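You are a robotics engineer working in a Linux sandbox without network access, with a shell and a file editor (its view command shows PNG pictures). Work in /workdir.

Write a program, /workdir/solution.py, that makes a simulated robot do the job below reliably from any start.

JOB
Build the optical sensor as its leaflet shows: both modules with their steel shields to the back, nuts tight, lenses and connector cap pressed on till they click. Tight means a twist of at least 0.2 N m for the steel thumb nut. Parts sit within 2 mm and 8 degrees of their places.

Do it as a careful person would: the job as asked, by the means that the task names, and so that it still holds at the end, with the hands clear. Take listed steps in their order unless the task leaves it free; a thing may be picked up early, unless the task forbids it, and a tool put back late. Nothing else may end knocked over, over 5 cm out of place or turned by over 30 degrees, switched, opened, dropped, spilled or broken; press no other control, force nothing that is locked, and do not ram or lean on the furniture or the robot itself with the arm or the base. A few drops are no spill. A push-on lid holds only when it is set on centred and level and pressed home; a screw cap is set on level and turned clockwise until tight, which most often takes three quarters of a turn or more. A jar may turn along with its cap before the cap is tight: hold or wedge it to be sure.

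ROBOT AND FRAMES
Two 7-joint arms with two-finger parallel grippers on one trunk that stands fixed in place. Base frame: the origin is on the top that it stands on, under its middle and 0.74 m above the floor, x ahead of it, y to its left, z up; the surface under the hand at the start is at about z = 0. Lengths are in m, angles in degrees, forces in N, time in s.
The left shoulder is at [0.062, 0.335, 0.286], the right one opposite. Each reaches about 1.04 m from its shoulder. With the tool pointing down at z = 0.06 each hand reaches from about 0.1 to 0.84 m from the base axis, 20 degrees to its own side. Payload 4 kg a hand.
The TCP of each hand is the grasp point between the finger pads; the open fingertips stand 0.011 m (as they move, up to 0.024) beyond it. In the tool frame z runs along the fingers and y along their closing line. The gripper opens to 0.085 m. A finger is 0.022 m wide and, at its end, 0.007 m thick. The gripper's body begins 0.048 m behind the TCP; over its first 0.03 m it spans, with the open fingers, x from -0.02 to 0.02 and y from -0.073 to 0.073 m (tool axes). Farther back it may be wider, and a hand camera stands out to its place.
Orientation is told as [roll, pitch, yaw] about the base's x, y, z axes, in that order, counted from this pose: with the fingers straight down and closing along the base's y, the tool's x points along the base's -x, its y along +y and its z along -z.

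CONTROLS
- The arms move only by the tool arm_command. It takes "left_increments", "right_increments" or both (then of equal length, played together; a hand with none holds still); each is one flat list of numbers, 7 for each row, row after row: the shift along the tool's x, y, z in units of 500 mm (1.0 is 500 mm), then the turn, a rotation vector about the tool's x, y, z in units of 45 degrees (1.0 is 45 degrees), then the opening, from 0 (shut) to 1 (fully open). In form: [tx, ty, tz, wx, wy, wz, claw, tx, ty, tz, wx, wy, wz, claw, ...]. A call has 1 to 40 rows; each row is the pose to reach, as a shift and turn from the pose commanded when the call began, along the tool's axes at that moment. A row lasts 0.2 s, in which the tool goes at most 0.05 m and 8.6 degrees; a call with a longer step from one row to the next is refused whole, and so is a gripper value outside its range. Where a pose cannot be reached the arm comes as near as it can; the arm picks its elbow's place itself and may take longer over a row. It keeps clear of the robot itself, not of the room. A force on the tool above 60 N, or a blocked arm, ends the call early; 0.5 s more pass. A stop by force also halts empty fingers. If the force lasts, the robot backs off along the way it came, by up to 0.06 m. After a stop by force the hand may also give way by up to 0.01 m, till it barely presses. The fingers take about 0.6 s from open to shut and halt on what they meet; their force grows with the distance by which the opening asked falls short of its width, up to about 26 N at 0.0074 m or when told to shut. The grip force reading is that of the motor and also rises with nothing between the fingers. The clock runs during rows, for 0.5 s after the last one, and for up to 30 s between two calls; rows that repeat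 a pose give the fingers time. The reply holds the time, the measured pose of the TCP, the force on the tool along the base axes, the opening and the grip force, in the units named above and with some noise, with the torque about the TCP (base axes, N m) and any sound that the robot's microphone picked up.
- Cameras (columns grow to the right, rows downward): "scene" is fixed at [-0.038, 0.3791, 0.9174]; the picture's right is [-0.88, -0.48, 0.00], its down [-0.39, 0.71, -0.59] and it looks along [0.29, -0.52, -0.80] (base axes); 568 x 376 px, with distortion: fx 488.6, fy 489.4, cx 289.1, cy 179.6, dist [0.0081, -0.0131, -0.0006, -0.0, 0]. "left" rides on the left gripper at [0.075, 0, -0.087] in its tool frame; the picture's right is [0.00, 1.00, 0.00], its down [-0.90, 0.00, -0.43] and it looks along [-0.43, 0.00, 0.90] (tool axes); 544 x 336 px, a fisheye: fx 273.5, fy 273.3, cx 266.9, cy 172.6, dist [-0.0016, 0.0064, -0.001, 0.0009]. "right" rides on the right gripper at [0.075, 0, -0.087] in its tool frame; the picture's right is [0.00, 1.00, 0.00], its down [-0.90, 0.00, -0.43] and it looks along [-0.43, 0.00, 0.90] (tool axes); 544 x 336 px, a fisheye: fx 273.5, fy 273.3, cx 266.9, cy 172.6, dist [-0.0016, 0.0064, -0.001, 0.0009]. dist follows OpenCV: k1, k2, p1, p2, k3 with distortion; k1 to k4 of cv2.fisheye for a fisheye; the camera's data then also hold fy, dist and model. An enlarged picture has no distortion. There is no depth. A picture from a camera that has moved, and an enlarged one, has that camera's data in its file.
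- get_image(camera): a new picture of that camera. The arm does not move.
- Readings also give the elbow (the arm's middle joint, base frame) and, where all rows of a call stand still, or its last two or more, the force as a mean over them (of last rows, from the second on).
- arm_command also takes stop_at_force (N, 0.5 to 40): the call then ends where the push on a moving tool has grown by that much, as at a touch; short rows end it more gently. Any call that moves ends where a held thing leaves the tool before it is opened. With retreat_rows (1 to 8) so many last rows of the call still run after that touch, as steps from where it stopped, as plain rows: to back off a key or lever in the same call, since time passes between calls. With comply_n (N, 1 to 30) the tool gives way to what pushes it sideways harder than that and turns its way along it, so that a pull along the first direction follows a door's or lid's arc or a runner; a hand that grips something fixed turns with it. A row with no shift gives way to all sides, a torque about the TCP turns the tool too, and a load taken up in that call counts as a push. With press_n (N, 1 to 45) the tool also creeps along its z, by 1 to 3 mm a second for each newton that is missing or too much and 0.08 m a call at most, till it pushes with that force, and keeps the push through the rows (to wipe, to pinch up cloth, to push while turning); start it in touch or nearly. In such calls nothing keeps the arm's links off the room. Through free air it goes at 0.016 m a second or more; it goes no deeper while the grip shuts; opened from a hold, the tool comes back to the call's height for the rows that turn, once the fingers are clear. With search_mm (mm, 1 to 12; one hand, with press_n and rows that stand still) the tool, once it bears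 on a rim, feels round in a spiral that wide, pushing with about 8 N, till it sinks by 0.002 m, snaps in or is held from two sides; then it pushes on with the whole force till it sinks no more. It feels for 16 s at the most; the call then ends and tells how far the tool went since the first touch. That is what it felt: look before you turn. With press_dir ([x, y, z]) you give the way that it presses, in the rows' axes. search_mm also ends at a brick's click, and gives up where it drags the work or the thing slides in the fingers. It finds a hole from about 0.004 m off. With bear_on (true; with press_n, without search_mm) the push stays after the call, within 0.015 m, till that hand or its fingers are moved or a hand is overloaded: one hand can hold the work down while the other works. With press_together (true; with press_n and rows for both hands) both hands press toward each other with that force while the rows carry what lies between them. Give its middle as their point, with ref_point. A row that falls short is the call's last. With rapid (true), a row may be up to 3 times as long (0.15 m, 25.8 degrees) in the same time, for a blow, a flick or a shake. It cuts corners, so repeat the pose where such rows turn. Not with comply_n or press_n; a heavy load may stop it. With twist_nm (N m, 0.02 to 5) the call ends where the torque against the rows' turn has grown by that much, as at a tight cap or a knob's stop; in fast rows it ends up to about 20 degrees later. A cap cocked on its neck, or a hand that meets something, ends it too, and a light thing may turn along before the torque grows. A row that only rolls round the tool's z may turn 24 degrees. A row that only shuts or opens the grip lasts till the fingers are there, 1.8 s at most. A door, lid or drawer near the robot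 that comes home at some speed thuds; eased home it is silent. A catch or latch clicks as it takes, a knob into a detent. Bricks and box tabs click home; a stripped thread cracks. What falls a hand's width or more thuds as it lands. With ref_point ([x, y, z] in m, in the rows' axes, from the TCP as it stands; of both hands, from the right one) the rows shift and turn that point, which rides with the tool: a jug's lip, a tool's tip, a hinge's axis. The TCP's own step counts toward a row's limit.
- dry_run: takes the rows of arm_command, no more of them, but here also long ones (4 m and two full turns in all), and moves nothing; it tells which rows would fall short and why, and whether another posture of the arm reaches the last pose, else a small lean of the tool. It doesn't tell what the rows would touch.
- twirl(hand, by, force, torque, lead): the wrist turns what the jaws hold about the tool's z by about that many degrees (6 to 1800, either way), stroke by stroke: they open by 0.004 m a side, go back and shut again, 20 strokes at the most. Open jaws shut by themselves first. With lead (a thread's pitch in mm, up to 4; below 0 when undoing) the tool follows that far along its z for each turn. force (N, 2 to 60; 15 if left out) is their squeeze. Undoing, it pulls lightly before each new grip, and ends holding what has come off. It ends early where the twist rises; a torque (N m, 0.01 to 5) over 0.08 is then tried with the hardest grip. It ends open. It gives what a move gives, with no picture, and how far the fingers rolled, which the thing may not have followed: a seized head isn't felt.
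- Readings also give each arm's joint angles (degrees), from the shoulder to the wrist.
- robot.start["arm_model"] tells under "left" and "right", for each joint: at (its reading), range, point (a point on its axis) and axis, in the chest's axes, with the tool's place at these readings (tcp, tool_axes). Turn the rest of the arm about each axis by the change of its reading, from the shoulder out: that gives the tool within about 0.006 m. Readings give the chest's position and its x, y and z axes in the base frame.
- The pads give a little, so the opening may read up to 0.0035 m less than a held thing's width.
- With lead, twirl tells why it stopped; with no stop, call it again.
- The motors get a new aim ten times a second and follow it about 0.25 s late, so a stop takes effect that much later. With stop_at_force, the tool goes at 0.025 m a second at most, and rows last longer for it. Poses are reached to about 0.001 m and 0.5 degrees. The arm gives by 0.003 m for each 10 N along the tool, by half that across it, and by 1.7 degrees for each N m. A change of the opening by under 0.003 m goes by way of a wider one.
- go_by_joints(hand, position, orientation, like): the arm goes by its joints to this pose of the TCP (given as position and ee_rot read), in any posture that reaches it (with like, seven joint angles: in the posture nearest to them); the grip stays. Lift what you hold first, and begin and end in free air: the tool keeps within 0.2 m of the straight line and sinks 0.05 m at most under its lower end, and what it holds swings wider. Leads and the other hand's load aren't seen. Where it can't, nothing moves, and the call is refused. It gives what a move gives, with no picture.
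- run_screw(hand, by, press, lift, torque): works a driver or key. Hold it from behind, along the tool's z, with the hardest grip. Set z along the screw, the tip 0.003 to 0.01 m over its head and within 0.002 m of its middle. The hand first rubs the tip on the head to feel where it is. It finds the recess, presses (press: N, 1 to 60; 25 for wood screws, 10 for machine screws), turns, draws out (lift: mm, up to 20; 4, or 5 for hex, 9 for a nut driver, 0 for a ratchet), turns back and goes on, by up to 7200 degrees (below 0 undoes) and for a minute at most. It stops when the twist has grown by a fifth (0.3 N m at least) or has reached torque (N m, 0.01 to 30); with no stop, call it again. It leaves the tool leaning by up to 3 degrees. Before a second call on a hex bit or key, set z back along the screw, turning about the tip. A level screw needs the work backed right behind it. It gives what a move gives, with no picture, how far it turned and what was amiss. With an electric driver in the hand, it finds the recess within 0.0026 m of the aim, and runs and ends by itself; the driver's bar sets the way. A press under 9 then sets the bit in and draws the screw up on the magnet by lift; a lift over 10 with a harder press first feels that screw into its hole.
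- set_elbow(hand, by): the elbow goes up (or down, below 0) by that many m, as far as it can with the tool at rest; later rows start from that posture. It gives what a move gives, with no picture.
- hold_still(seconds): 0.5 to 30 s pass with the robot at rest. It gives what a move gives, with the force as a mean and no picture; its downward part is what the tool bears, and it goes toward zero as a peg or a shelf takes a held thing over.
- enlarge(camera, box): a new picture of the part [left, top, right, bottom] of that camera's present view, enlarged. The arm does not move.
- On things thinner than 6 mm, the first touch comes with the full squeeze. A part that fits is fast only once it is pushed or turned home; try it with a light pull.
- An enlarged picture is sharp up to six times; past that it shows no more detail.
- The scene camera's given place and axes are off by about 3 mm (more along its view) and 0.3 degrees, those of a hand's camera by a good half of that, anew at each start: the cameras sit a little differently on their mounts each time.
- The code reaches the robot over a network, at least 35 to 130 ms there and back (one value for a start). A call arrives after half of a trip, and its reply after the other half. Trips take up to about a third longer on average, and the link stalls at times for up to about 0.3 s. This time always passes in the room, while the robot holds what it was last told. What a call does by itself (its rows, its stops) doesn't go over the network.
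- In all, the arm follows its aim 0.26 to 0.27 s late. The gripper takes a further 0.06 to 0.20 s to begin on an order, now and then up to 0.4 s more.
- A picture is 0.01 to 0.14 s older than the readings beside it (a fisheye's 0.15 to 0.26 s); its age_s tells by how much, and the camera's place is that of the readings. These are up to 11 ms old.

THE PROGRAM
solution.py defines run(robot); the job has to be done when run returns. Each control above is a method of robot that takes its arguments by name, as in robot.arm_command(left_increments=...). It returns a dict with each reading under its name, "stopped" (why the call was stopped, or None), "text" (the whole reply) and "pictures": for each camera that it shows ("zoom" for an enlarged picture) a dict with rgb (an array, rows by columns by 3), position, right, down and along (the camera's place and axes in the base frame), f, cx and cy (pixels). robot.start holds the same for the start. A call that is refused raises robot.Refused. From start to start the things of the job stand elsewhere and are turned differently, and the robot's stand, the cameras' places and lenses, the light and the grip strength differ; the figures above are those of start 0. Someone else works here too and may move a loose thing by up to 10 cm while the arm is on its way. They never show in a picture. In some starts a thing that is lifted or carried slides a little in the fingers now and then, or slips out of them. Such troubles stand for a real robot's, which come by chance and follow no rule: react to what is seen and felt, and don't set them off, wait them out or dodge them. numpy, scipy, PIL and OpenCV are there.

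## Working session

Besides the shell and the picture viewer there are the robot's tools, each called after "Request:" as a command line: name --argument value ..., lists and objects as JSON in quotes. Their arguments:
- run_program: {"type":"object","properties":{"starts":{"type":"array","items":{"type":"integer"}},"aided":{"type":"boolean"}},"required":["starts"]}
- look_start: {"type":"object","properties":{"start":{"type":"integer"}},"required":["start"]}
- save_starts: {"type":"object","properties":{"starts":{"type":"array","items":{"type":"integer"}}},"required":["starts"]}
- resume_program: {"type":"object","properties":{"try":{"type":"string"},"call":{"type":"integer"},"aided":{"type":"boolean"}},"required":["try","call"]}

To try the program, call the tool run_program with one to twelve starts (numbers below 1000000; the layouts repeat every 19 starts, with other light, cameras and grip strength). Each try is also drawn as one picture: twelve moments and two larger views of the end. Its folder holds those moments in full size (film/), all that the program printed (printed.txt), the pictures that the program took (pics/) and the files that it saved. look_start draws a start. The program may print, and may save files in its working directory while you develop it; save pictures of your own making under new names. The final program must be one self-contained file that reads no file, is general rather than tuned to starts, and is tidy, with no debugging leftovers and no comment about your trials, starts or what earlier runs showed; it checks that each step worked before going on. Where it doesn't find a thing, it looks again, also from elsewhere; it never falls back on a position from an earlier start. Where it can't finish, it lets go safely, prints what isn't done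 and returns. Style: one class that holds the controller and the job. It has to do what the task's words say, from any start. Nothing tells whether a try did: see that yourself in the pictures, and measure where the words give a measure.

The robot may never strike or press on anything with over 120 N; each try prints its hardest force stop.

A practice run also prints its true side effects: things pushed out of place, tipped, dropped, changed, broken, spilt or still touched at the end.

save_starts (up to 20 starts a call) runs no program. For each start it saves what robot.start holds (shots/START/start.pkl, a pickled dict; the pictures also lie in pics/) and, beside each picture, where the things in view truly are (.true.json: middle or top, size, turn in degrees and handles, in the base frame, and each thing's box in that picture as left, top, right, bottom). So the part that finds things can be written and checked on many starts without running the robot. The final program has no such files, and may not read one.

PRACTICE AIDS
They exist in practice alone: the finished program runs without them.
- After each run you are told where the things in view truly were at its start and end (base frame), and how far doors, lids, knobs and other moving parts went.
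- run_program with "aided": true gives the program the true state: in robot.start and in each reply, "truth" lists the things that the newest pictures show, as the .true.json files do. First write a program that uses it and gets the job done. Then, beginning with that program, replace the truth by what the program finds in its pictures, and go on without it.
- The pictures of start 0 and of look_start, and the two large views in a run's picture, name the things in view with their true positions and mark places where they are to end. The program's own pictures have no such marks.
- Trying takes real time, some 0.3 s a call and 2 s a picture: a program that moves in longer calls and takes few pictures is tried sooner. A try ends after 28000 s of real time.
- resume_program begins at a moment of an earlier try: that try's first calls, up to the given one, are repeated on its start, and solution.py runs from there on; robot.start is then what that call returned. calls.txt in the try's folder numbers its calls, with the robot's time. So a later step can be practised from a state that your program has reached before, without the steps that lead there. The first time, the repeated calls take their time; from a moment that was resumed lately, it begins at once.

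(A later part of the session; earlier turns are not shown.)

```bash
cd /workdir; cat src/b_parts.py
```

```text
# ---------------------------------------------------------------- the things of the job
# Each frame lies in the middle of its part's underside. On the base, x points to the connector and y to the back.

def part(bounds, colour, marks, seat=(0, 0, 0), entry=0, tips=0, turns=(0, 180), alike=360, body=None, under=()):
    """bounds: a box round it; marks: outlines that show from above, as (corners, colour, side of the colour);
    seat: its place on the base; entry: the height at which it may first touch on the way there; tips: the fingertips'
    height on it; turns: how the hand may stand to the base to set it in, best first; alike: the turn after which it
    looks the same; body: its outline from any side, if not the first mark; under: the marks of its underside.
    """
    body = body or marks[0]
    waist = box(-1000, 1000, -1000, 1000, -0.1, 0.1)[[0, -1]] + (0, 0, bounds[-1, 2] / 2)
    faces = [(*mark, waist) for mark in [*marks, *under] if mark is not body]
    return SimpleNamespace(bounds=bounds, colour=colour, marks=marks, seat=shift(*np.array(seat) * MM), entry=entry * MM,
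                           tips=tips * MM, turns=turns, alike=alike, all_round=[body, *faces], reversible=not faces)


def module(colour, x):
    marks = [(box(-7.2, 7.2, -12.75, 12.75, 0.6, 6.8), colour, 1), (box(-5.5, 5.5, 2.1, 11.1, 7.7, 8.7), colour, -1),
             (disc(0, -4, 2.7, 8.6), colour, -1)]
    return part(box(-7.5, 7.5, -13, 13, 0, 9), colour, marks, (x, 0, 20), 25, 3.2, (0, 180, 90, 270))


def nut(x):
    marks = [(disc(0, 0, 11.9, 15), "light", 0), (disc(0, 0, 3.8, 15), "light", -1)]
    under = [(disc(0, 0, 11.9, 3), "light", 0), (disc(0, 0, 7.2, 0), "light", 0), (disc(0, 0, 3.8, 0), "light", -1)]
    return part(box(-12.2, 12.2, -12.2, 12.2, 0, 15), "steel", marks, (x, 0, 42.6), 57, 4, range(0, 360, 30), 15,
                (disc(0, 0, 11.9, 3, 15), "light", 0), under)


def lens(colour, x):
    barrel, glass, spigot = disc(0, 0, 11.7, 2.4, 14.1), disc(0, 0, 8.8, 17.3), disc(0, 0, 7.7, 0, 2.4)
    marks = [(np.r_[barrel, disc(0, 0, 11.3, 17)], colour, 1), (glass, colour, -1), (glass, "black", 1)]
    return part(box(-12, 12, -12, 12, 0, 18), colour, marks, (x, 0, 39.3), 45, 7, alike=15,
                under=[(spigot, colour, -1), (spigot, "black", 1)])


PARTS = {
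    "base": part(box(-64, 103, -28, 28, 0, 58), "blue",
                 [(box(-63.7, 63.7, -27.7, 27.7, 1.2, 7.2), "blue", 1), (box(55, 102.7, -14.7, 14.7, 1.2, 7.2), "blue", 1),
                  (np.r_[disc(88, 0, 9.1, 8, 12), disc(88, 0, 5.7, 20)], "blue", -1),
                  (box(-35, 35, -19, 19, 12), "light", 1)], tips=1),
    "gasket": part(box(-64, 64, -28, 28, 0, 5), "orange", [(box(-64, 64, -27.9, 27.9, 1.5, 5), "orange", 1)],
                   (0, 0, 8), 57, 0.7, alike=180),
    "board": part(box(-36, 36, -20, 20, 0, 12), "green",
                  [(box(-36, 36, -20, 20, 8), "green", 1), (box(-25, -13, -10, 10, 8.3), "red", 1),
                   (box(13, 25, -10, 10, 8.3), "yellow", 1)], (0, 0, 12), 22, 2, body=(box(-36, 36, -20, 20, 0, 8), "green", 1)),
    "red module": module("red", -19),
    "yellow module": module("yellow", 19),
    "baffle": part(box(-4, 4, -16.5, 16.5, 0, 17), "black", [(box(-3.7, 3.7, -16.2, 16.2, 0, 16.5), "black", 1)],
                   (0, 0, 20), 29, 11, (90, 270, 0, 180), 180),
    "hood": part(box(-64, 64, -28, 28, 0, 30), "blue",
                 [(box(-64, 64, -28, 28, 1, 30), "blue", 1), (disc(-19, 0, 15, 30.2), "red", 1),
                  (disc(19, 0, 15, 30.2), "yellow", 1)], (0, 0, 13), 57, 12),
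    "first nut": nut(-52),
    "second nut": nut(52),
    "red lens": lens("red", -19),
    "yellow lens": lens("yellow", 19),
    "cap": part(box(-10, 10, -10, 10, 0, 17), "black",
                [(np.r_[disc(0, 0, 9.6, 0, 14.5), disc(0, 0, 8, 17)], "black", 1)], (88, 0, 11.1), 21, 7, alike=15,
                under=[(disc(0, 0, 6.8, 0), "light", 0)]),
}
REST = box(-56, 56, -31, 31, 0, 10)

# The leaflet's frame lies under the middle of its lower edge; it is known by its figure "from above".
FACE = turn("x", 61.5)
LEAFLET = part(box(-212, 212, -40, 306, -150, 4), "blue",
               [(apply(FACE, corners), colour, 1) for corners, colour in (
                   (box(8, 148, 19, 82, 0), "blue"), (box(140, 190, 34, 67, 0), "blue"),
                   (disc(57, 50, 16, 0), "red"), (disc(99, 50, 16, 0), "yellow"))])


def turned_like(part, pose, other):
    """A part's pose, with such turns as don't show chosen nearest to another pose."""
    yaw = yaw_of(np.linalg.inv(pose) @ other)
    return pose @ turn("z", yaw if part.alike < 90 else round(yaw / part.alike) * part.alike)


def apart(part, pose, other):
    """How far a part's corners lie apart in two poses, at most."""
    corners = apply(turned_like(part, pose, other), part.bounds)
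    return np.linalg.norm(corners - apply(other, part.bounds), axis=1).max()


def stack_marks(names, shown=PARTS):
    """The marks of some of the parts that are built together, in the base's frame, with the boxes that cover them."""
    marks = []
    for name in names:
        part = PARTS[name]
        cover = apply(part.seat, part.bounds[[0, -1]]) + np.array([(0.5, 0.5, 0), (-0.5, -0.5, -1.5)]) * MM
        marks = [(*mark, cover) for mark in marks if not np.all((mark[0] > cover[0]) & (mark[0] < cover[1]))]
        marks += [(apply(part.seat, corners), colour, sign) for corners, colour, sign in part.marks if name in shown]
    return marks


# ---------------------------------------------------------------- finding things

PATCH_LEVELS = {"black": (0.4, 0.55), "steel": (0.06,)}


def holes(view):
    """How much darker each pixel is than the darkest spot of a nut's face round it."""
    radius = int(0.0075 * view["f"] * -view["pose"][2, 2] / view["pose"][2, 3]) + 1
    ring = cv2.circle(np.zeros((2 * radius + 1,) * 2, np.uint8), (radius, radius), radius, 1)
    return cv2.erode(view["maps"]["light"], ring) - view["maps"]["light"]


def footprint(view, pixels, height):
    """Middle, sides (the longer first) and heading of the least rectangle round pixels, cast on a level plane."""
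    middle, sides, heading = cv2.minAreaRect(np.float32(on_plane(view, pixels, height)[:, :2] / MM))
    return np.array(middle) * MM, np.sort(sides)[::-1] * MM, heading + 90 * (sides[0] < sides[1])


def patches(view, colour):
    """The outlines of a picture's patches of a colour, in pixels."""
    amount = holes(view) if colour == "steel" else view["maps"][colour]
    for least in PATCH_LEVELS.get(colour, (0.1, 0.22)):
        mask = cv2.morphologyEx(np.uint8(amount > least), cv2.MORPH_CLOSE, np.ones((5, 5), np.uint8))
        for contour in cv2.findContours(mask, cv2.RETR_LIST, cv2.CHAIN_APPROX_NONE)[0]:
            if len(contour) > 5:
                yield contour[:, 0]


def guesses(view, part, level, possible=lambda point: True):
    """Poses on a level in which a part would show as one of the picture's patches of its colour."""
    body = np.vstack([corners for corners, colour, sign in part.marks if colour == part.colour and sign > 0]
                     or [part.marks[-1][0]])
    height = level + body[:, 2].mean()
    found = []
    for pixels in patches(view, part.colour):
        middle, sides, heading = footprint(view, pixels, height)
        if not 0.4 < sides[0] / np.ptp(body[:, :2], axis=0).max() < 2 or not possible(np.r_[middle, height]):
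            continue
        for yaw in heading + np.arange(0, part.alike, 45 if part.alike == 180 else 90):
            pose = flat(*middle, level, yaw)
            for _ in range(2):
                own_middle, own_sides, _ = footprint(view, project(view, apply(pose, body))[0], height)
                pose = shift(*middle - own_middle) @ pose
            if np.all(np.abs(sides - own_sides) < 0.25 * own_sides + 4 * MM) and not any(
                    apart(part, pose, other) < 3 * MM for other in found):
                found.append(pose)
    return found


def stray(view, colour, known):
    """Where a picture shows a colour that no known thing explains (1), where not (-1), and where it can't tell (0).

    Steel shows by its glints and edges. known holds marks, each with its thing's pose.
    """
    maps = view["maps"]
    strongest = np.max([maps[hue] for hue in HUES], 0)
    if colour == "steel":
        detail = np.abs(maps["light"] - cv2.GaussianBlur(maps["light"], (0, 0), 3))
        shown = np.clip(cv2.GaussianBlur(detail * (strongest < 0.12), (0, 0), 5) / 0.02 - 1, -1, 1)
    else:
        shown = (maps[colour] > 0.45 if colour == "black" else maps[colour] >= np.maximum(strongest, 0.12)) * 2.0 - 1
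    explained = np.zeros(shown.shape, np.uint8)
    for (corners, own, sign, *_), pose in known:
        hull = cv2.convexHull(np.int32(project(view, apply(pose, corners))[0]))
        cv2.fillConvexPoly(explained, hull, int(sign >= 0 and own == colour.replace("steel", "light")))
    explained = cv2.dilate(explained, np.ones((9, 9), np.uint8))
    return cv2.GaussianBlur(np.float32(np.where(explained, np.minimum(shown, 0), shown)), (0, 0), 2)


def rough_poses(views, part, point, known, count=1500):
    """Poses near a point in which a part's rims lie on its colour in all pictures, best first, by random search."""
    maps = [stray(view, part.colour, known) for view in views]
    low, high = part.all_round[0][0].min(0), part.all_round[0][0].max(0)
    rim = disc(0, 0, 1000, 1, -1)[::3] * (1, 1, 1000)
    if part.alike > 90:
        rim[:, :2] /= np.abs(rim[:, :2]).max(1, keepdims=True)
    rim, random = rim * ((high - low) / 2 - 1.5 * MM), np.random.default_rng(0)

    def worth(turns, middles):
        points = rim @ turns.as_matrix().transpose(0, 2, 1) + middles[:, None]
        shown = sum(np.nan_to_num(sample(image, project(view, points)[0]), nan=-0.3) for view, image in zip(views, maps))
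        lowest = points[..., 2].min(1)
        return shown.mean(1) / len(views) + 100 * np.minimum(lowest, 0) - 2 * lowest

    turns = Rotation.random(count, random_state=random)
    middles = random.uniform((-0.06, -0.06, 0), (0.06, 0.06, 0.06), (count, 3)) + (*point[:2], 0)
    best = worth(turns, middles)
    for step in np.geomspace(1, 0.08, 120):
        steps = random.normal(size=(2, count, 3)) * step * (random.random((2, count, 1)) < 0.7)
        new_turns, new_middles = Rotation.from_rotvec(0.7 * steps[0]) * turns, middles + 0.02 * steps[1]
        new = worth(new_turns, new_middles)
        better = new > best
        turns[better], middles[better], best[better] = new_turns[better], new_middles[better], new[better]
    order = np.argsort(-best)
    return [twist(np.r_[middles[k], turns[k].as_rotvec()]) @ shift(*-(low + high) / 2) for k in order]


TUMBLED = np.array([0.02, 0.02, 0.01, 0.5, 0.5, 0.5])


def locate(views, part, starts):
    """The pose, in any attitude, in which a part best explains the pictures' edges, and its score."""
    def refined(poses, reaches):
        fits = [fit(views, part.all_round, pose, TUMBLED, reaches) for pose in poses]
        return sorted(fits, key=lambda found: -tally(views, part.all_round, found[0]) @ (1.7, -0.7))

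    middle = shift(*part.bounds.mean(0))
    flips = [middle @ turn("x", x) @ turn("z", z) @ np.linalg.inv(middle) for x in (0, 180) for z in (0, 180)]
    likeliest = [pose for pose, _ in refined(starts, (6, 4, 2.5, 1.5))[:5]]
    pose, score = refined([pose @ flip for pose in likeliest for flip in flips], (3, 2, 1.5, 1, 1))[0]
    return pose @ flips[2] if part.reversible and pose[2, 2] < 0 else pose, score


def wall_foot(view):
    """The y of the dark line along which the table meets the wall on the right."""
    ys = np.arange(-0.36, -0.86, -0.002)
    grid = np.array([[(x, y, 0) for y in ys] for x in np.linspace(0.25, 0.55, 30)])
    light = np.percentile(np.nan_to_num(sample(view["maps"]["light"], project(view, grid)[0])), 75, axis=0)
    dip = np.minimum(light[:-16], light[16:]) - light[8:-8]
    return ys[8 + np.argmax(dip)] if dip.max() > 0.15 else ys[-1]
```

```bash
cd /workdir; cat src/c_arm.py
```

```text
# ---------------------------------------------------------------- arms

SIDE = {"left": 1, "right": -1}
JOINT_SIGNS = {"left": np.array([-1, 1, 1, 1, 1, 1, 1]), "right": np.array([1, 1, -1, 1, -1, 1, -1])}
UPPER_ARM, FOREARM, HAND_LENGTH = 0.4208, 0.3143, 0.3095
FULL_OPENING = 0.085
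DOWN = turn("y", 180)
CAMERA = shift(0.075, 0, -0.087) @ turn("y", -25.5) @ turn("z", 90)
PALM = np.array([(0, 0, -70, 40), (0, 0, -110, 45), (0, 0, -160, 47), (0, 0, -220, 47), (0, 0, -280, 47),
                 (-48, 0, -105, 26), (60, 25, -165, 25), (60, -25, -165, 25), (80, 0, -95, 26)]) * MM


def shoulder(hand):
    return shift(0.06, 0.33 * SIDE[hand], 0.286)


def arm_frames(hand, angles):
    """Poses of the shoulder, the elbow, the wrist and the tool."""
    a = angles
    elbow = shoulder(hand) @ turn("z", a[0]) @ turn("y", a[1]) @ turn("z", a[2]) @ shift(z=UPPER_ARM)
    wrist = elbow @ turn("y", a[3]) @ turn("z", a[4]) @ shift(z=FOREARM)
    tool = wrist @ turn("y", a[5]) @ turn("z", a[6] + 180) @ shift(z=HAND_LENGTH)
    return shoulder(hand), elbow, wrist, tool


def arm_angles(hand, tool):
    """Joint angles that reach a pose with the elbow straight up; None if it is out of reach."""
    x, y, z = (tool @ shift(z=-HAND_LENGTH))[:3, 3] - shoulder(hand)[:3, 3]
    reach = np.linalg.norm([x, y, z])
    if not 0.255 < reach < 0.72:
        return None
    heading = np.degrees(np.arctan2(y, x))
    bend = np.degrees(np.arccos((reach ** 2 - UPPER_ARM ** 2 - FOREARM ** 2) / (2 * UPPER_ARM * FOREARM)))
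    lean = np.degrees(np.arccos(z / reach)
                      - np.arccos((UPPER_ARM ** 2 + reach ** 2 - FOREARM ** 2) / (2 * UPPER_ARM * reach)))
    rest = turn("y", -lean - bend) @ turn("z", -heading) @ tool @ turn("z", 180)
    angles = np.degrees([np.arctan2(rest[1, 2], rest[0, 2]), np.arccos(np.clip(rest[2, 2], -1, 1)),
                         np.arctan2(rest[2, 1], -rest[2, 0])])
    if abs(heading) > 165 or abs(angles[0]) > 80 or not 8 < angles[1] < 114.5 or abs(angles[2]) > 168:
        return None
    return np.r_[heading, lean, 0, bend, angles]


def parked(hand, heading=10, lean=8):
    """A posture high over the table, from which the hand's camera overlooks it."""
    return np.array([-heading * SIDE[hand], lean, 0, 55 - lean, 0, 114, 0], float)


def fingertip(opening):
    """How far the fingertips stand beyond the TCP."""
    return np.sqrt(0.0575 ** 2 - (min(opening, FULL_OPENING) / 2 - 0.0055) ** 2) - 0.0332


def hand_balls(opening):
    """Balls (x, y, z, radius) that cover the hand, in the tool frame."""
    half, tip = opening / 2 / MM, fingertip(opening) / MM
    finger = np.array([(6, half + 4.5, tip - 5, 6), (-6, half + 4.5, tip - 5, 6), (0, half + 8, tip - 18, 11),
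                       (0, half + 11, tip - 35, 13), (0, half + 19, tip - 55, 16), (0, 50, -60, 18)]) * MM
    return np.r_[finger, finger * (1, -1, 1, 1), PALM]


def moved(pose, balls):
    return np.c_[apply(pose, balls[:, :3]), balls[:, 3]]


def arm_balls(hand, angles, carried):
    """Balls that cover an arm from its upper arm on, with those that it carries."""
    start, elbow, wrist, tool = arm_frames(hand, angles)
    centres = np.r_[np.linspace(start[:3, 3], elbow[:3, 3], 7)[3:-1], np.linspace(elbow[:3, 3], wrist[:3, 3], 6)]
    return np.r_[np.c_[centres, np.full(len(centres), 0.055)], moved(tool, carried)]


def solid(pose, corners, radius=0.0):
    """A box round the corners, grown by a radius."""
    return np.linalg.inv(pose), corners.min(0), corners.max(0), radius


def gaps(balls, solids):
    """For each ball, its distance from the nearest solid."""
    nearest = np.full(len(balls), np.inf)
    for inverse, low, high, radius in solids:
        local = apply(inverse, balls[:, :3])
        nearest = np.minimum(nearest, np.linalg.norm(local - np.clip(local, low, high), axis=1) - radius)
    return nearest - balls[:, 3]


STAND = [solid(shift(), box(0, 0, 0, 0, -50, 10), 0.058), solid(shift(), box(-40, 55, -10, 10, 40, 110), 0.022),
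         solid(shift(0, 0, 0.05) @ turn("y", -20), box(0, 0, 0, 0, 0, 1000), 0.03),
         *(solid(shoulder(hand), box(0, 0, 0, 0, -286, 40), 0.055) for hand in SIDE)]


def parked_solids(hand):
    _, elbow, wrist, tool = arm_frames(hand, parked(hand))
    return [solid(elbow, box(0, 0, 0, 0, -420, 0), 0.065), solid(wrist, box(0, 0, 0, 0, -315, 0), 0.065),
            solid(tool, box(0, 60, 0, 0, -310, -25), 0.06)]


def part_balls(part):
    """Balls that cover a part, in its own frame."""
    low, high = part.bounds.min(0), part.bounds.max(0)
    radius = max(0.6 * high[2], 0.009)
    lines = [np.linspace(a + min(0.7 * radius, (b - a) / 2), b - min(0.7 * radius, (b - a) / 2),
                         int(np.ceil((b - a) / radius / 1.5))) for a, b in zip(low[:2], high[:2])]
    return np.array([(x, y, radius, radius) for x in lines[0] for y in lines[1]])


def grasp(part, yaw, tilt=0):
    """The tool's pose in a part's frame, and the part's width between the fingers."""
    width = np.ptp(part.bounds, axis=0)[0 if yaw % 180 == 90 and part.alike > 90 else 1]
    corner = 0.011 * np.sin(np.radians(abs(tilt)))
    tips = max(part.tips, corner + MM) if tilt else part.tips
    return (shift(0.4 * part.bounds[:, 0].mean(), 0, tips) @ turn("z", yaw) @ DOWN @ turn("y", tilt)
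            @ shift(z=-fingertip(width))), width
```

```bash
cd /workdir; sed -n 1,330p src/d_job.py
```

```text
# ---------------------------------------------------------------- the job

CARRY = 0.07  # what the hand moves over the table keeps this high
CLEARANCE = 0.003
GOOD_FIT = 0.62
TRIES = 6
TILTS = (15, -15, 28, -28, 40, -40)
OVERLOOKS = ((10, 8), (28, -8), (18, 22))
WIDE_LOOKS = ((0.5, 0.05, 0.3), (0.25, 0.28, 0.33))
CLOSE_LOOKS = tuple((x, y, 0.19) for x in (0.11, 0.39) for y in (0.42, 0.13, -0.15)) + ((0.15, -0.36, 0.17),)
LARGE_PARTS = ("base", "hood", "gasket", "board")
SLIDING = np.array([0.004, 0.001, 0.002, 0.01, 0.1, 0.01])
SEATED = np.array([0.0015, 0.0015, 1e-5, 1e-5, 1e-5, 0.01])
NUT_TORQUES = (0.3, 0.3, 0.3, 0.3, 0.25, 0.22)


def hover(pose):
    return shift(z=CARRY - pose[2, 3]) @ pose


class SensorBuilder:
    """Builds the sensor with one hand at a time, while the other is parked high up.

    A step that goes wrong raises RuntimeError; the part is then looked for and the step tried again.
    """

    def __init__(self, robot):
        self.robot = robot
        self.reading = robot.start
        self.heard = ""
        self.hand = "left"
        self.aim = self.tool()
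        self.opening = FULL_OPENING
        self.mounts = {}
        self.room = list(STAND)
        self.leaflet = []
        self.rest = []
        self.places = {}
        self.lost = set()
        self.built = ["base"]
        self.held = None
        self.grip = None

    # ------------------------------------------------------------ readings and moves

    def call(self, control, **arguments):
        reply = getattr(self.robot, control)(**arguments)
        if "left_position" in reply:
            self.reading = reply
        self.heard += f" {reply.get('heard') or ''}"
        return reply

    def tool(self):
        pose = shift(*self.reading[self.hand + "_position"])
        pose[:3, :3] = Rotation.from_euler("xyz", self.reading[self.hand + "_ee_rot"], degrees=True).as_matrix()
        return pose @ DOWN

    def angles(self, hand):
        return np.array(self.reading[hand + "_joint angles"]) * JOINT_SIGNS[hand]

    def width(self):
        return self.reading[self.hand + "_gripper_width"]

    def move(self, pose, pace=0.02, **stops):
        """Goes straight to a pose, by pace (m) a row; tells whether something stopped it."""
        step = between(self.aim, pose)
        count = int(np.clip(np.ceil(max(np.linalg.norm(step[:3]) / pace, np.linalg.norm(step[3:]) / pace / 5)), 1, 40))
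        scaled = np.r_[step[:3] / 0.5, np.degrees(step[3:]) / 45]
        rows = [np.r_[scaled * (k + 1) / count, self.opening / FULL_OPENING] for k in range(count)]
        stopped = self.call("arm_command", **{self.hand + "_increments": np.ravel(rows).tolist()}, **stops)["stopped"]
        if stopped:
            done = between(self.aim, self.tool())[:3] @ step[:3] / max(step[:3] @ step[:3], 1e-9)
            pose = self.aim @ twist(step * np.clip(done, 0, 1))
        self.aim = pose
        self.check_hold()
        return bool(stopped)

    def set_opening(self, opening):
        self.opening = min(opening, FULL_OPENING)
        self.move(self.aim)

    def check_hold(self):
        if self.held and (self.width() < 0.003 or "left the tool" in (self.reading["stopped"] or "")):
            name, self.held = self.held, None
            self.lost.add(name)
            raise RuntimeError(f"the {name} has left the fingers")

    def swing(self, angles):
        """Goes to a posture by the joints."""
        pose = arm_frames(self.hand, angles)[3]
        reply = self.call("go_by_joints", hand=self.hand, position=pose[:3, 3].tolist(),
                          orientation=Rotation.from_matrix((pose @ DOWN)[:3, :3]).as_euler("xyz", True).tolist(),
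                          like=(angles * JOINT_SIGNS[self.hand]).tolist())
        self.aim = self.tool() if reply["stopped"] else pose
        self.check_hold()
        if reply["stopped"]:
            raise RuntimeError(f"the arm was stopped: {reply['stopped']}")

    def travel(self, angles):
        """Goes to a posture by a way that is clear of all that is known."""
        if angles is None:
            raise RuntimeError("the place is out of reach")
        for stop in self.route(self.angles(self.hand), angles):
            self.swing(stop)

    def park(self):
        self.travel(parked(self.hand))
        self.set_opening(0)

    def use(self, hand):
        if hand != self.hand:
            self.park()
            self.hand = hand
            self.aim = arm_frames(hand, parked(hand))[3]

    # ------------------------------------------------------------ clear ways

    def obstacles(self, hand, *left_out):
        other = "left" if hand == "right" else "right"
        things = [solid(pose, PARTS[name].bounds) for name, pose in self.places.items() if name not in left_out]
        return self.room + self.leaflet + self.rest + parked_solids(other) + things

    def carried(self):
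        if not self.held:
            return hand_balls(self.opening)
        return np.r_[hand_balls(self.width()), moved(self.grip, part_balls(PARTS[self.held]))]

    def route(self, start, goal):
        """The postures by which the arm gets from one posture to another soonest, clear of all that is known."""
        hand, carried, solids = self.hand, self.carried(), self.obstacles(self.hand, self.held)

        def gap(postures):
            return gaps(np.vstack([arm_balls(hand, angles, carried) for angles in postures]), solids).min()

        def clear(a, b):
            postures = np.linspace(a, b, 3 + int(np.abs(b - a)[:6].max() / 1.5 + abs(b[6] - a[6]) / 10))
            track = np.array([arm_frames(hand, angles)[3][:3, 3] for angles in postures])
            stray = np.linalg.norm(track - np.linspace(track[0], track[-1], len(track)), axis=1).max()
            return (stray < 0.15 and track[:, 2].min() > min(track[[0, -1], 2]) - 0.005
                    and gap(postures) > min(2 * CLEARANCE, gap([a, b]) - MM))

        if clear(start, goal):
            return [goal]
        stops = [arm_angles(hand, shift(z=rise) @ arm_frames(hand, end)[3])
                 for end in (start, goal) for rise in (0.03, 0.1, 0.2)]
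        for heading, reach, height in itertools.product(np.linspace(start[0], goal[0], 5), (0.3, 0.41, 0.52, 0.62),
                                                        (0.125, 0.2, 0.34)):
            angles = arm_angles(hand, shoulder(hand) @ turn("z", heading) @ shift(reach, 0, height - 0.286)
                                @ turn("z", 180) @ DOWN)
            if angles is not None:
                stops += [np.r_[angles[:6], roll] for roll in np.linspace(start[6], goal[6], 3)]
        stops = np.array([start, goal] + [a for a in stops if a is not None and gap([a]) > 3 * CLEARANCE])
        steps = np.abs(stops[:, None] - stops)
        cost = 25 + steps.max(2) + 0.3 * steps[..., :6].sum(2)
        checked = set()
        for _ in range(1500):
            before = dijkstra(cost, indices=0, return_predecessors=True)[1]
            way = [1]
            while before[way[0]] >= 0:
                way.insert(0, before[way[0]])
            if len(way) == 1:
                break
            for a, b in zip(way, way[1:]):
                if (a, b) not in checked and not clear(stops[a], stops[b]):
                    cost[a, b] = cost[b, a] = 0
                    break
                checked.add((a, b))
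            else:
                return stops[way[1:]]
        raise RuntimeError("the arm has no clear way")

    def approach(self, hand, pose, hold, opening, solids):
        """The posture from which a hand can go straight down to its hold on a part in a pose, or None."""
        postures = [arm_angles(hand, at @ hold) for at in (pose, hover(pose))]
        if postures[0] is None or postures[1] is None or abs(postures[0][6] - postures[1][6]) > 90:
            return None
        balls = np.vstack([arm_balls(hand, angles, hand_balls(opening)) for angles in postures])
        return postures[1] if gaps(balls, solids).min() > CLEARANCE else None

    # ------------------------------------------------------------ looking

    def look(self, points, hand=None):
        """An enlarged picture of the region round some points."""
        hand = hand or self.hand
        lens = self.robot.start["pictures"][hand]
        tool = self.tool() if hand == self.hand else arm_frames(hand, self.angles(hand))[3]
        local = apply(np.linalg.inv(tool @ CAMERA), points)
        aside = np.linalg.norm(local[:, :2], axis=1, keepdims=True) + 1e-9
        pixels = local[:, :2] / aside * np.arctan2(aside, local[:, 2:]) * lens["f"] + (lens["cx"], lens["cy"])
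        size = np.array(lens["rgb"].shape[1::-1])
        middle = np.clip((pixels.min(0) + pixels.max(0)) / 2, 45, size - 45)
        half = np.maximum(np.ptp(pixels, axis=0) / 2, 45)
        corners = np.clip([middle - half, middle + half], 0, size)
        picture = self.call("enlarge", camera=hand, box=corners.astype(int).ravel().tolist())["pictures"]["zoom"]
        pose = shift(*picture["position"])
        pose[:3, :3] = Rotation.from_matrix(np.c_[picture["right"], picture["down"], picture["along"]]).as_matrix()
        own = self.carried() if hand == self.hand else hand_balls(0)
        return {"pose": pose @ self.mounts.get(hand, shift()), "f": picture["f"],
                "least": 0.6, "slack": (0.8 if hand in self.mounts else 1.5) * MM,
                "centre": np.array([picture["cx"], picture["cy"]]), "maps": colour_maps(picture["rgb"]),
                "balls": moved(tool, np.delete(own, np.argmax(own[:, 0] * (own[:, 2] < -0.09)), 0))}

    def look_at(self, pose, corners, margin=0.012):
        self.call("hold_still", seconds=0.5)
        low, high = (corners.min(0) - margin) / MM, (corners.max(0) + margin) / MM
        return self.look(apply(pose, box(low[0], high[0], low[1], high[1], *corners[[0, -1], 2] / MM)))

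    def overlook(self, regions, ahead):
        """Pictures of regions (x, y to the camera's own side, radius) of the table, from both hands."""
        return [self.look(disc(0, 0, radius / MM, 0) + (x + ahead, y * SIDE[hand], 0), hand)
                for hand in SIDE for x, y, radius in regions]

    def sightings(self, view, name, known):
        """Where a picture shows a part, clear of the things known, each time as (score, name, pose)."""
        solids = STAND + self.leaflet + [solid(pose, PARTS[other].bounds) for other, pose in known.items()]

        def possible(point):
            ray = np.linspace(point, view["pose"][:3, 3], 100)
            return (-0.1 < point[0] < 0.68 and abs(point[1]) < 0.72 and in_sight(view, ray[:1])[0]
                    and gaps(np.c_[ray, np.full(100, 0.003)], solids).min() > 0)

        if name == "base":
            top = PARTS[next(top for top in ("hood", "gasket", "base") if top in self.built)]
            starts = [(0, pose @ turn("z", yaw) @ np.linalg.inv(top.seat))
                      for pose in guesses(view, top, top.seat[2, 3], possible) for yaw in range(0, 360, top.alike)]
        else:
            levels = ((0, REST[-1, 2]), (0.1, 0)) if name == "gasket" else ((0, 0),)
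            starts = [(doubt, pose) for doubt, level in levels for pose in guesses(view, PARTS[name], level, possible)]
        marks = stack_marks(self.built) if name == "base" else PARTS[name].marks
        reaches = (12, 8, 5, 3, 1.5, 1) if name in LARGE_PARTS else (5, 4, 2.5, 1.5, 1)
        fits = [(doubt, *fit([view], marks, pose, LYING, reaches)) for doubt, pose in starts]
        return [(score - doubt, name, pose) for doubt, pose, score in fits if score > GOOD_FIT]

    def recognise(self, views, names, known):
        """Adds to the things known those parts that the pictures show best."""
        seen = [sighting for view in views for name in names if name not in known
                for sighting in self.sightings(view, name, known)]
        for _, name, pose in sorted(seen, key=lambda sighting: -sighting[0]):
            solids = [solid(place, PARTS[other].bounds) for other, place in known.items()]
            if name not in known and gaps(np.array([[*pose[:3, 3], 0.005]]), solids)[0] > 0:
                known[name] = pose

    def find_room(self, views):
        """Finds the leaflet, behind which the hands have no business, and the wall on the right."""
        fits = [fit([view], LEAFLET.marks, pose) for view in views for pose in guesses(view, LEAFLET, 0)]
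        pose, score = max(fits, key=lambda found: found[1], default=(None, 0))
        if score > GOOD_FIT:
            wall = wall_foot(self.look(disc(350, -600, 280, 0), "right"))
            self.leaflet = [solid(pose @ FACE, LEAFLET.bounds, 0.012)]
            self.room += [solid(pose, box(-2000, 2000, 190, 500, 0, 2000)),
                          solid(shift(y=wall), box(-2000, 2000, -500, 0, 0, 2000), 0.02)]

    def survey(self, wanted):
        """Looks over the table with both hands, from one posture after another, till the wanted parts are found."""
        loose = ["base"] + [name for name in PARTS if name not in self.built]
        wide, close = [], []
        self.park()
        for count, posture in enumerate(OVERLOOKS):
            if count:
                self.stand(*posture)
            self.call("hold_still", seconds=0.5)
            wide += self.overlook(WIDE_LOOKS, 0.06 * count)
            close += self.overlook(CLOSE_LOOKS, 0.06 * count)
            if not self.leaflet:
                self.find_room(wide + close)
            known = {}
            self.recognise(wide + close, [name for name in loose if name in LARGE_PARTS], known)
            if "base" in known:
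                self.recognise(close, [name for name in loose if name not in LARGE_PARTS], known)
            if self.leaflet and all(name in known for name in wanted):
                break
        if count:
            self.stand(*OVERLOOKS[0])
        for name, pose in known.items():
            self.note(name, pose)
        missing = [name for name in wanted if name not in known] + ["leaflet"] * (not self.leaflet)
        if missing:
            raise RuntimeError("not found: " + ", ".join(missing))

    def stand(self, heading, lean):
        """Brings both arms to a posture high over the table."""
        for self.hand in SIDE:
            self.swing(parked(self.hand, heading, lean))
            self.set_opening(0)

    def note(self, name, pose):
        self.places[name] = pose
        self.lost.discard(name)
        if name == "gasket" and abs(pose[2, 3] - REST[-1, 2]) < MM:
            self.rest = [solid(shift(z=-pose[2, 3]) @ pose, REST)]

    def spot(self, name, margin=0.02):
        """Measures a part anew from close by; gives how far it lies from where it was thought to be."""
        part, before = PARTS[name], self.places[name]
        view = self.look_at(before, part.bounds, margin)
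        if name == "base":
            view.update(least=0.3, slack=1.5 * MM)
        pose, score = fit([view], stack_marks(self.built) if name == "base" else part.marks, before)
        if score < 0.8:
            others = {other: place for other, place in self.places.items() if other != name}
            score, _, pose = max([(score, name, pose)] + self.sightings(view, name, others), key=lambda s: s[0])
        if score < GOOD_FIT:
            self.lost.add(name)
            raise RuntimeError(f"the {name} isn't where it was")
        self.note(name, turned_like(part, pose, before))
        return apart(part, pose, before)

    def calibrate(self):
        """Finds how the hand's camera really sits, from pictures of the base taken from several sides and heights."""
        self.set_opening(FULL_OPENING)
        base, solids, marks = self.places["base"], self.obstacles(self.hand), stack_marks(self.built)
        stands = []
        for yaw in range(0, 360, 15):
            pose = base @ flat(0.015, 0, 0.09, yaw) @ DOWN @ shift(-0.015)
            angles = arm_angles(self.hand, pose)
            if angles is not None and gaps(arm_balls(self.hand, angles, self.carried()), solids).min() > 3 * CLEARANCE:
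                stands.append(angles)
        if not stands:
            raise RuntimeError("the hand can't get over the base")
        views = []
        for roll in (-105, 0, 105):
            self.travel(min(stands, key=lambda angles: abs(angles[6] - roll)))
            if not views:
                self.spot("base")
                base = self.places["base"]
            for rise in (0, 0.1):
                if rise:
                    self.move(shift(z=rise) @ self.aim, 0.04)
```

```bash
cd /workdir; sed -n 331,650p src/d_job.py
```

```text
                views.append(self.look_at(base, PARTS["base"].bounds))
        mount, self.places["base"], score = fit_mount(views, marks, base)
        if score < GOOD_FIT:
            raise RuntimeError("the pictures of the base don't agree")
        self.mounts[self.hand] = mount

    # ------------------------------------------------------------ planning

    def seat(self, name):
        return self.places["base"] @ PARTS[name].seat

    def settings(self, hand, name):
        """The ways in which a hand can set a part in, each as (rank, hold, width, posture over the seat)."""
        part, seat, solids = PARTS[name], self.seat(name), self.obstacles(hand, name, "base")
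        ways = []
        for rank, yaw in enumerate(part.turns):
            hold, width = grasp(part, yaw)
            angles = self.approach(hand, seat, hold, width + 0.008, solids)
            if angles is not None:
                ways.append((rank // 2, hold, width, angles))
        if "nut" in name:
            sweep = np.vstack([moved(seat @ hold, hand_balls(0.04)) for hold, _ in (grasp(part, y) for y in part.turns)])
            clear = gaps(sweep, solids).min() > CLEARANCE
            ways = [(2 * (hand == "right"), *way[1:]) for way in ways if clear and 0 < way[3][6] < 100]
        return ways

    def best_plan(self, name, pose, settings):
        """The quickest way to take a part from a pose to its seat, as (hand, part's pose, hold, width), or None."""
        part, plans = PARTS[name], []
        for hand in SIDE:
            solids = self.obstacles(hand, name)
            for (rank, hold, width, end), yaw in itertools.product(settings[hand], range(0, 360, max(part.alike, 30))):
                start = self.approach(hand, pose @ turn("z", yaw), hold, width + 0.016, solids)
                if start is not None:
                    time = np.abs(start - self.angles(hand)).max() + 1.5 * np.abs(end - start).max()
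                    time += 200 * rank + 150 * (hand != self.hand) + 400 * (hand not in self.mounts)
                    plans.append((time, (hand, pose @ turn("z", yaw), hold, width)))
        return min(plans, key=lambda plan: plan[0], default=(0, None))[1]

    def plan(self, name):
        return self.best_plan(name, self.places[name], {hand: self.settings(hand, name) for hand in SIDE})

    def free_spots(self, name, near):
        """Poses on the table with room round them for a part, those near a point and with much room first."""
        part, balls = PARTS[name], part_balls(PARTS[name])
        spots = [flat(x, y, 0, yaw) for x in np.arange(0.14, 0.5, 0.02) for y in np.arange(-0.3, 0.31, 0.02)
                 for yaw in range(0, part.alike, 30)]
        room = gaps(np.vstack([moved(spot, balls) for spot in spots]), self.obstacles(self.hand, name))
        room = room.reshape(len(spots), -1).min(1)
        cost = np.linalg.norm(np.array(spots)[:, :2, 3] - near[:2], axis=1) - 6 * np.minimum(room, 0.045)
        return [spots[k] for k in np.argsort(cost) if room[k] > 0.015]

    def holds(self, name, tilts):
        """The ways in which a part can be taken where it lies, each as (hand, hold, width)."""
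        part = PARTS[name]
        yaws = range(0, 360, 20 if part.alike < 90 else 90)
        return [(hand, hold, width) for hand in SIDE for hold, width in (grasp(part, y, t) for y in yaws for t in tilts)
                if width < 0.075 and self.approach(hand, self.places[name], hold, width + 0.016,
                                                   self.obstacles(hand, name)) is not None]

    def ferry_plan(self, name, spots, serves):
        """A way to bring a part to the first of some spots that serves, as (hand, hold, width, spot), or None."""
        part = PARTS[name]
        for tilts in ((0,), TILTS[:2], TILTS[2:4], TILTS[4:]):
            holds = self.holds(name, tilts)
            for spot in spots if holds else ():
                ways = []
                for (hand, hold, width), yaw in itertools.product(holds, range(0, 360, max(part.alike, 90))):
                    end = self.approach(hand, spot @ turn("z", yaw), hold, width + 0.01, self.obstacles(hand, name))
                    if end is not None:
                        start = arm_angles(hand, hover(self.places[name]) @ hold)
                        ways.append((np.abs(end - start).max() + 100 * (hand != self.hand) + width / MM,
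                                     (hand, hold, width, spot @ turn("z", yaw))))
                if ways and serves(spot):
                    return min(ways, key=lambda way: way[0])[1]
        return None

    def awkward_parts(self, base):
        """How many loose parts would have to be moved first with the base in a pose; many if one can't go in."""
        before, self.places["base"] = self.places["base"], base
        count = 0
        for name in (name for name in self.places if name not in self.built):
            settings = {hand: self.settings(hand, name) for hand in SIDE}
            count += 20 if not any(settings.values()) else self.best_plan(name, self.places[name], settings) is None
        self.places["base"] = before
        return count

    def base_plan(self):
        """A way to bring the bare base to where the hands can serve it better, or None if it stands well."""
        now = self.awkward_parts(self.places["base"])
        if now < 2:
            return None
        spots = [spot for spot in self.free_spots("base", np.array([0.33, 0]))[:200]
                 if self.ferry_plan("base", [spot], lambda _: True)][:24]
        counts = [self.awkward_parts(spot) for spot in spots]
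        better = [spots[k] for k in np.argsort(counts, kind="stable") if counts[k] <= now - 2]
        return self.ferry_plan("base", better, lambda _: True)

    # ------------------------------------------------------------ handling

    def pick(self, name, hand, hold, width):
        part = PARTS[name]
        self.use(hand)
        self.set_opening(width + 0.016)
        self.travel(arm_angles(hand, hover(self.places[name]) @ hold))
        if self.spot(name) > 0.015:
            raise RuntimeError(f"the {name} lies elsewhere")
        target = self.places[name] @ hold
        self.move(hover(self.places[name]) @ hold)
        above = shift(z=min(part.bounds[-1, 2] + 0.006, 0.03)) @ target
        if self.move(above, 0.005, stop_at_force=5) or self.move(target, 0.002, stop_at_force=4) and (
                self.tool()[2, 3] > target[2, 3] + 1.5 * MM):
            raise RuntimeError(f"the fingers met something on the way to the {name}")
        if self.spot(name, 0.008) > 0.004:
            raise RuntimeError(f"the {name} has moved")
        self.set_opening(0)
        if not -4 * MM < self.width() - width < 2.5 * MM:
            self.set_opening(width + 0.016)
            raise RuntimeError(f"the fingers didn't close on the {name} as they should")
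        offset = np.linalg.inv(hold) @ np.linalg.inv(self.places[name]) @ self.tool()
        self.held, self.grip = name, shift(-offset[0, 3], 0, -offset[2, 3]) @ np.linalg.inv(hold)
        self.move(shift(z=0.01) @ self.aim, 0.005)
        self.move(hover(self.aim @ self.grip) @ np.linalg.inv(self.grip))

    def release(self):
        self.held = None
        self.set_opening(self.width() + 0.009)
        self.rise()

    def rise(self):
        """Takes the empty hand straight up, clear of the parts."""
        height = CARRY + 0.025 - self.aim[2, 3]
        if height > MM:
            self.move(shift(z=min(height, 0.01)) @ self.aim, 0.005)
            self.move(shift(z=CARRY + 0.025 - self.aim[2, 3]) @ self.aim)

    def put_down(self, spot):
        name = self.held
        self.travel(arm_angles(self.hand, hover(spot) @ np.linalg.inv(self.grip)))
        self.measure_grip()
        target = spot @ np.linalg.inv(self.grip)
        if not self.move(shift(z=0.012) @ target, 0.005, stop_at_force=5):
            self.move(shift(z=-0.003) @ target, 0.0015, stop_at_force=3)
        if self.tool()[2, 3] > target[2, 3] + 0.007:
            self.room.append(solid(spot, PARTS[name].bounds))
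            raise RuntimeError(f"something is in the way of the {name}")
        self.release()
        self.note(name, spot)
        self.spot(name)

    def ferry(self, name, way):
        if way is None:
            raise RuntimeError(f"no hand can get at the {name}")
        self.pick(name, *way[:3])
        self.put_down(way[3])

    def give_up_hold(self):
        """Sets what the hand holds down on a free spot."""
        name, hold = self.held, np.linalg.inv(self.grip)
        solids = self.obstacles(self.hand, name)
        self.move(hover(self.aim @ self.grip) @ hold)
        for spot in self.free_spots(name, self.aim[:2, 3]):
            for yaw in range(0, 360, max(PARTS[name].alike, 60)):
                if self.approach(self.hand, spot @ turn("z", yaw), hold, self.width() + 0.01, solids) is not None:
                    return self.put_down(spot @ turn("z", yaw))
        raise RuntimeError(f"there is no free spot for the {name}")

    def measure_grip(self):
        """Measures how the held part sits in the fingers now; tells whether it shows there."""
        part, tool = PARTS[self.held], self.tool()
        view = dict(self.look_at(tool @ self.grip, part.bounds, 0.006), balls=np.zeros((0, 4)))
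        tool = self.tool()
        pose, score = fit([view], part.marks, tool @ self.grip, SLIDING, (4, 3, 2, 1.5, 1, 1), tool)
        if score > 0.5:
            self.grip = np.linalg.inv(tool) @ pose
        return score > 0.5

    def measure_seat(self, name):
        """A part's seat, as the parts right round it show it; the gasket lies too loosely to tell."""
        view = self.look_at(self.seat(name), PARTS[name].bounds, 0.012 if name in LARGE_PARTS else 0.02)
        marks = stack_marks(self.built, [other for other in self.built if other != "gasket"])
        return fit([view], marks, self.places["base"], SEATED, (2.5, 1.5, 1, 1), self.seat(name))[0] @ PARTS[name].seat

    def bring_over(self, name):
        """Carries a part to the base, measures its seat and the hold, and gives the tool's pose at the seat."""
        hold, solids = np.linalg.inv(self.grip), self.obstacles(self.hand, name)
        ahead = {"gasket": [], "hood": [], "board": [(-0.055, 0)]}.get(name, [(-0.04, 0)])
        stands = [arm_angles(self.hand, hover(self.seat(name)) @ hold @ shift(*offset))
                  for offset in ahead + [(0, 0.095), (0, -0.095), (0, 0)]]
        stands = [angles for angles in stands if angles is not None
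                  and gaps(arm_balls(self.hand, angles, self.carried()), solids).min() > 2 * CLEARANCE]
        if not stands:
            raise RuntimeError("the hand can't get over the base")
        self.travel(stands[0])
        if self.spot("base") > 0.015:
            raise RuntimeError("the base has moved")
        seat = self.measure_seat(name)
        self.move(hover(seat) @ hold)
        if not self.measure_grip() or self.grip[2, 2] > -np.cos(np.radians(4 if "nut" in name else 12)):
            raise RuntimeError(f"the {name} has slid too far in the fingers")
        return seat @ np.linalg.inv(self.grip)

    def lower(self, name, target, forces):
        """Lowers the held part into its seat, pushing harder step by step; gives how high it stays above it."""
        part = PARTS[name]
        entry = shift(z=part.entry + 2 * MM - part.seat[2, 3]) @ target
        if not self.move(entry, 0.004, stop_at_force=4):
            for force in forces:
                self.move(shift(z=target[2, 3] - self.aim[2, 3] - 0.0004 * force - MM) @ self.aim, 0.0015,
                          stop_at_force=force)
                if self.is_home(name, target):
                    break
        return self.tool()[2, 3] - target[2, 3]

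    def is_home(self, name, target):
        if name == "cap" or "lens" in name:
            return self.heard.rfind("snap") > self.heard.rfind("pop")
        return self.tool()[2, 3] - target[2, 3] < (8 if "nut" in name else 3 if "module" in name else 2) * MM

    def tighten(self, name):
        """Runs the held nut down its stud till the twist tells that it is tight."""
        self.held, rolled = None, 0
        for torque in NUT_TORQUES:
            reply = self.call("twirl", hand=self.hand, by=900, force=15, torque=torque, lead=1.0)
            rolled += reply["fingers rolled"]
            if "twist" in (reply["stopped"] or ""):
                break
        self.aim, self.opening = self.tool(), self.width()
        self.rise()
        self.move(shift(z=0.03) @ self.aim)
        if "twist" not in (reply["stopped"] or "") or rolled < 1500:
            raise RuntimeError(f"the {name} didn't come tight")

    def inspect(self, name):
        """Tells whether a picture shows a part in its place."""
        part = PARTS[name]
        view = dict(self.look_at(self.places["base"], PARTS["base"].bounds), least=0.3, slack=1.5 * MM)
        base, score = fit([view], stack_marks(self.built + [name]), self.places["base"])
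        pose, own_score = fit([view], part.marks, base @ part.seat, LYING, (2.5, 1.5, 1))
        return min(score, own_score) > 0.5 and np.linalg.norm((pose - base @ part.seat)[:2, 3]) < 2 * MM

    def mount(self, name):
        """Takes a part from where it lies and builds it in."""
        if self.lost & {name, "base"}:
            self.survey([name, "base"])
        if self.built == ["base"]:
            way = self.base_plan()
            if way:
                self.ferry("base", way)
        plan = self.plan(name)
        if plan is None:
            settings = {hand: self.settings(hand, name) for hand in SIDE}
            self.ferry(name, self.ferry_plan(name, self.free_spots(name, self.places[name][:2, 3]),
                                             lambda spot: self.best_plan(name, spot, settings)))
            plan = self.plan(name)
        if plan is None:
            raise RuntimeError(f"no hand can bring the {name} to its place")
        hand, self.places[name], hold, width = plan
        if hand not in self.mounts:
            self.use(hand)
            self.calibrate()
        self.pick(name, hand, hold, width)
        for _ in range(3):
            target = self.bring_over(name)
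            self.heard = ""
            self.lower(name, target, (8, 14, 20) if name == "cap" or "lens" in name else (4, 9))
            if self.is_home(name, target):
                break
            self.move(hover(self.aim @ self.grip) @ np.linalg.inv(self.grip), 0.005)
        else:
            raise RuntimeError(f"the {name} doesn't go in")
        self.places[name] = self.seat(name)
        self.lost.add(name)
        if "nut" in name:
            self.tighten(name)
        else:
            self.release()
        if not self.inspect(name):
            self.move(shift(z=0.05) @ self.aim)
            if not self.inspect(name):
                raise RuntimeError(f"the {name} doesn't show in its place")
        del self.places[name]
        self.built.append(name)

    def clear_hand(self):
        if self.held:
            self.give_up_hold()
        self.rise()

    def attempt(self, step, *arguments):
        """Tries a step till it works; tells whether it did."""
        for _ in range(TRIES):
            try:
                self.clear_hand()
                step(*arguments)
                return True
            except (RuntimeError, self.robot.Refused) as trouble:
                print(f"Setback: {trouble}")
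        return False

    def build(self):
        self.stand(*OVERLOOKS[0])
        if self.attempt(self.survey, list(PARTS)):
            for name in list(PARTS)[1:]:
                if not self.attempt(self.mount, name):
                    break
        self.attempt(self.park)
        missing = [name for name in PARTS if name not in self.built]
        print("Not built in: " + ", ".join(missing) if missing else "The sensor is built.")


def run(robot):
    SensorBuilder(robot).build()
```

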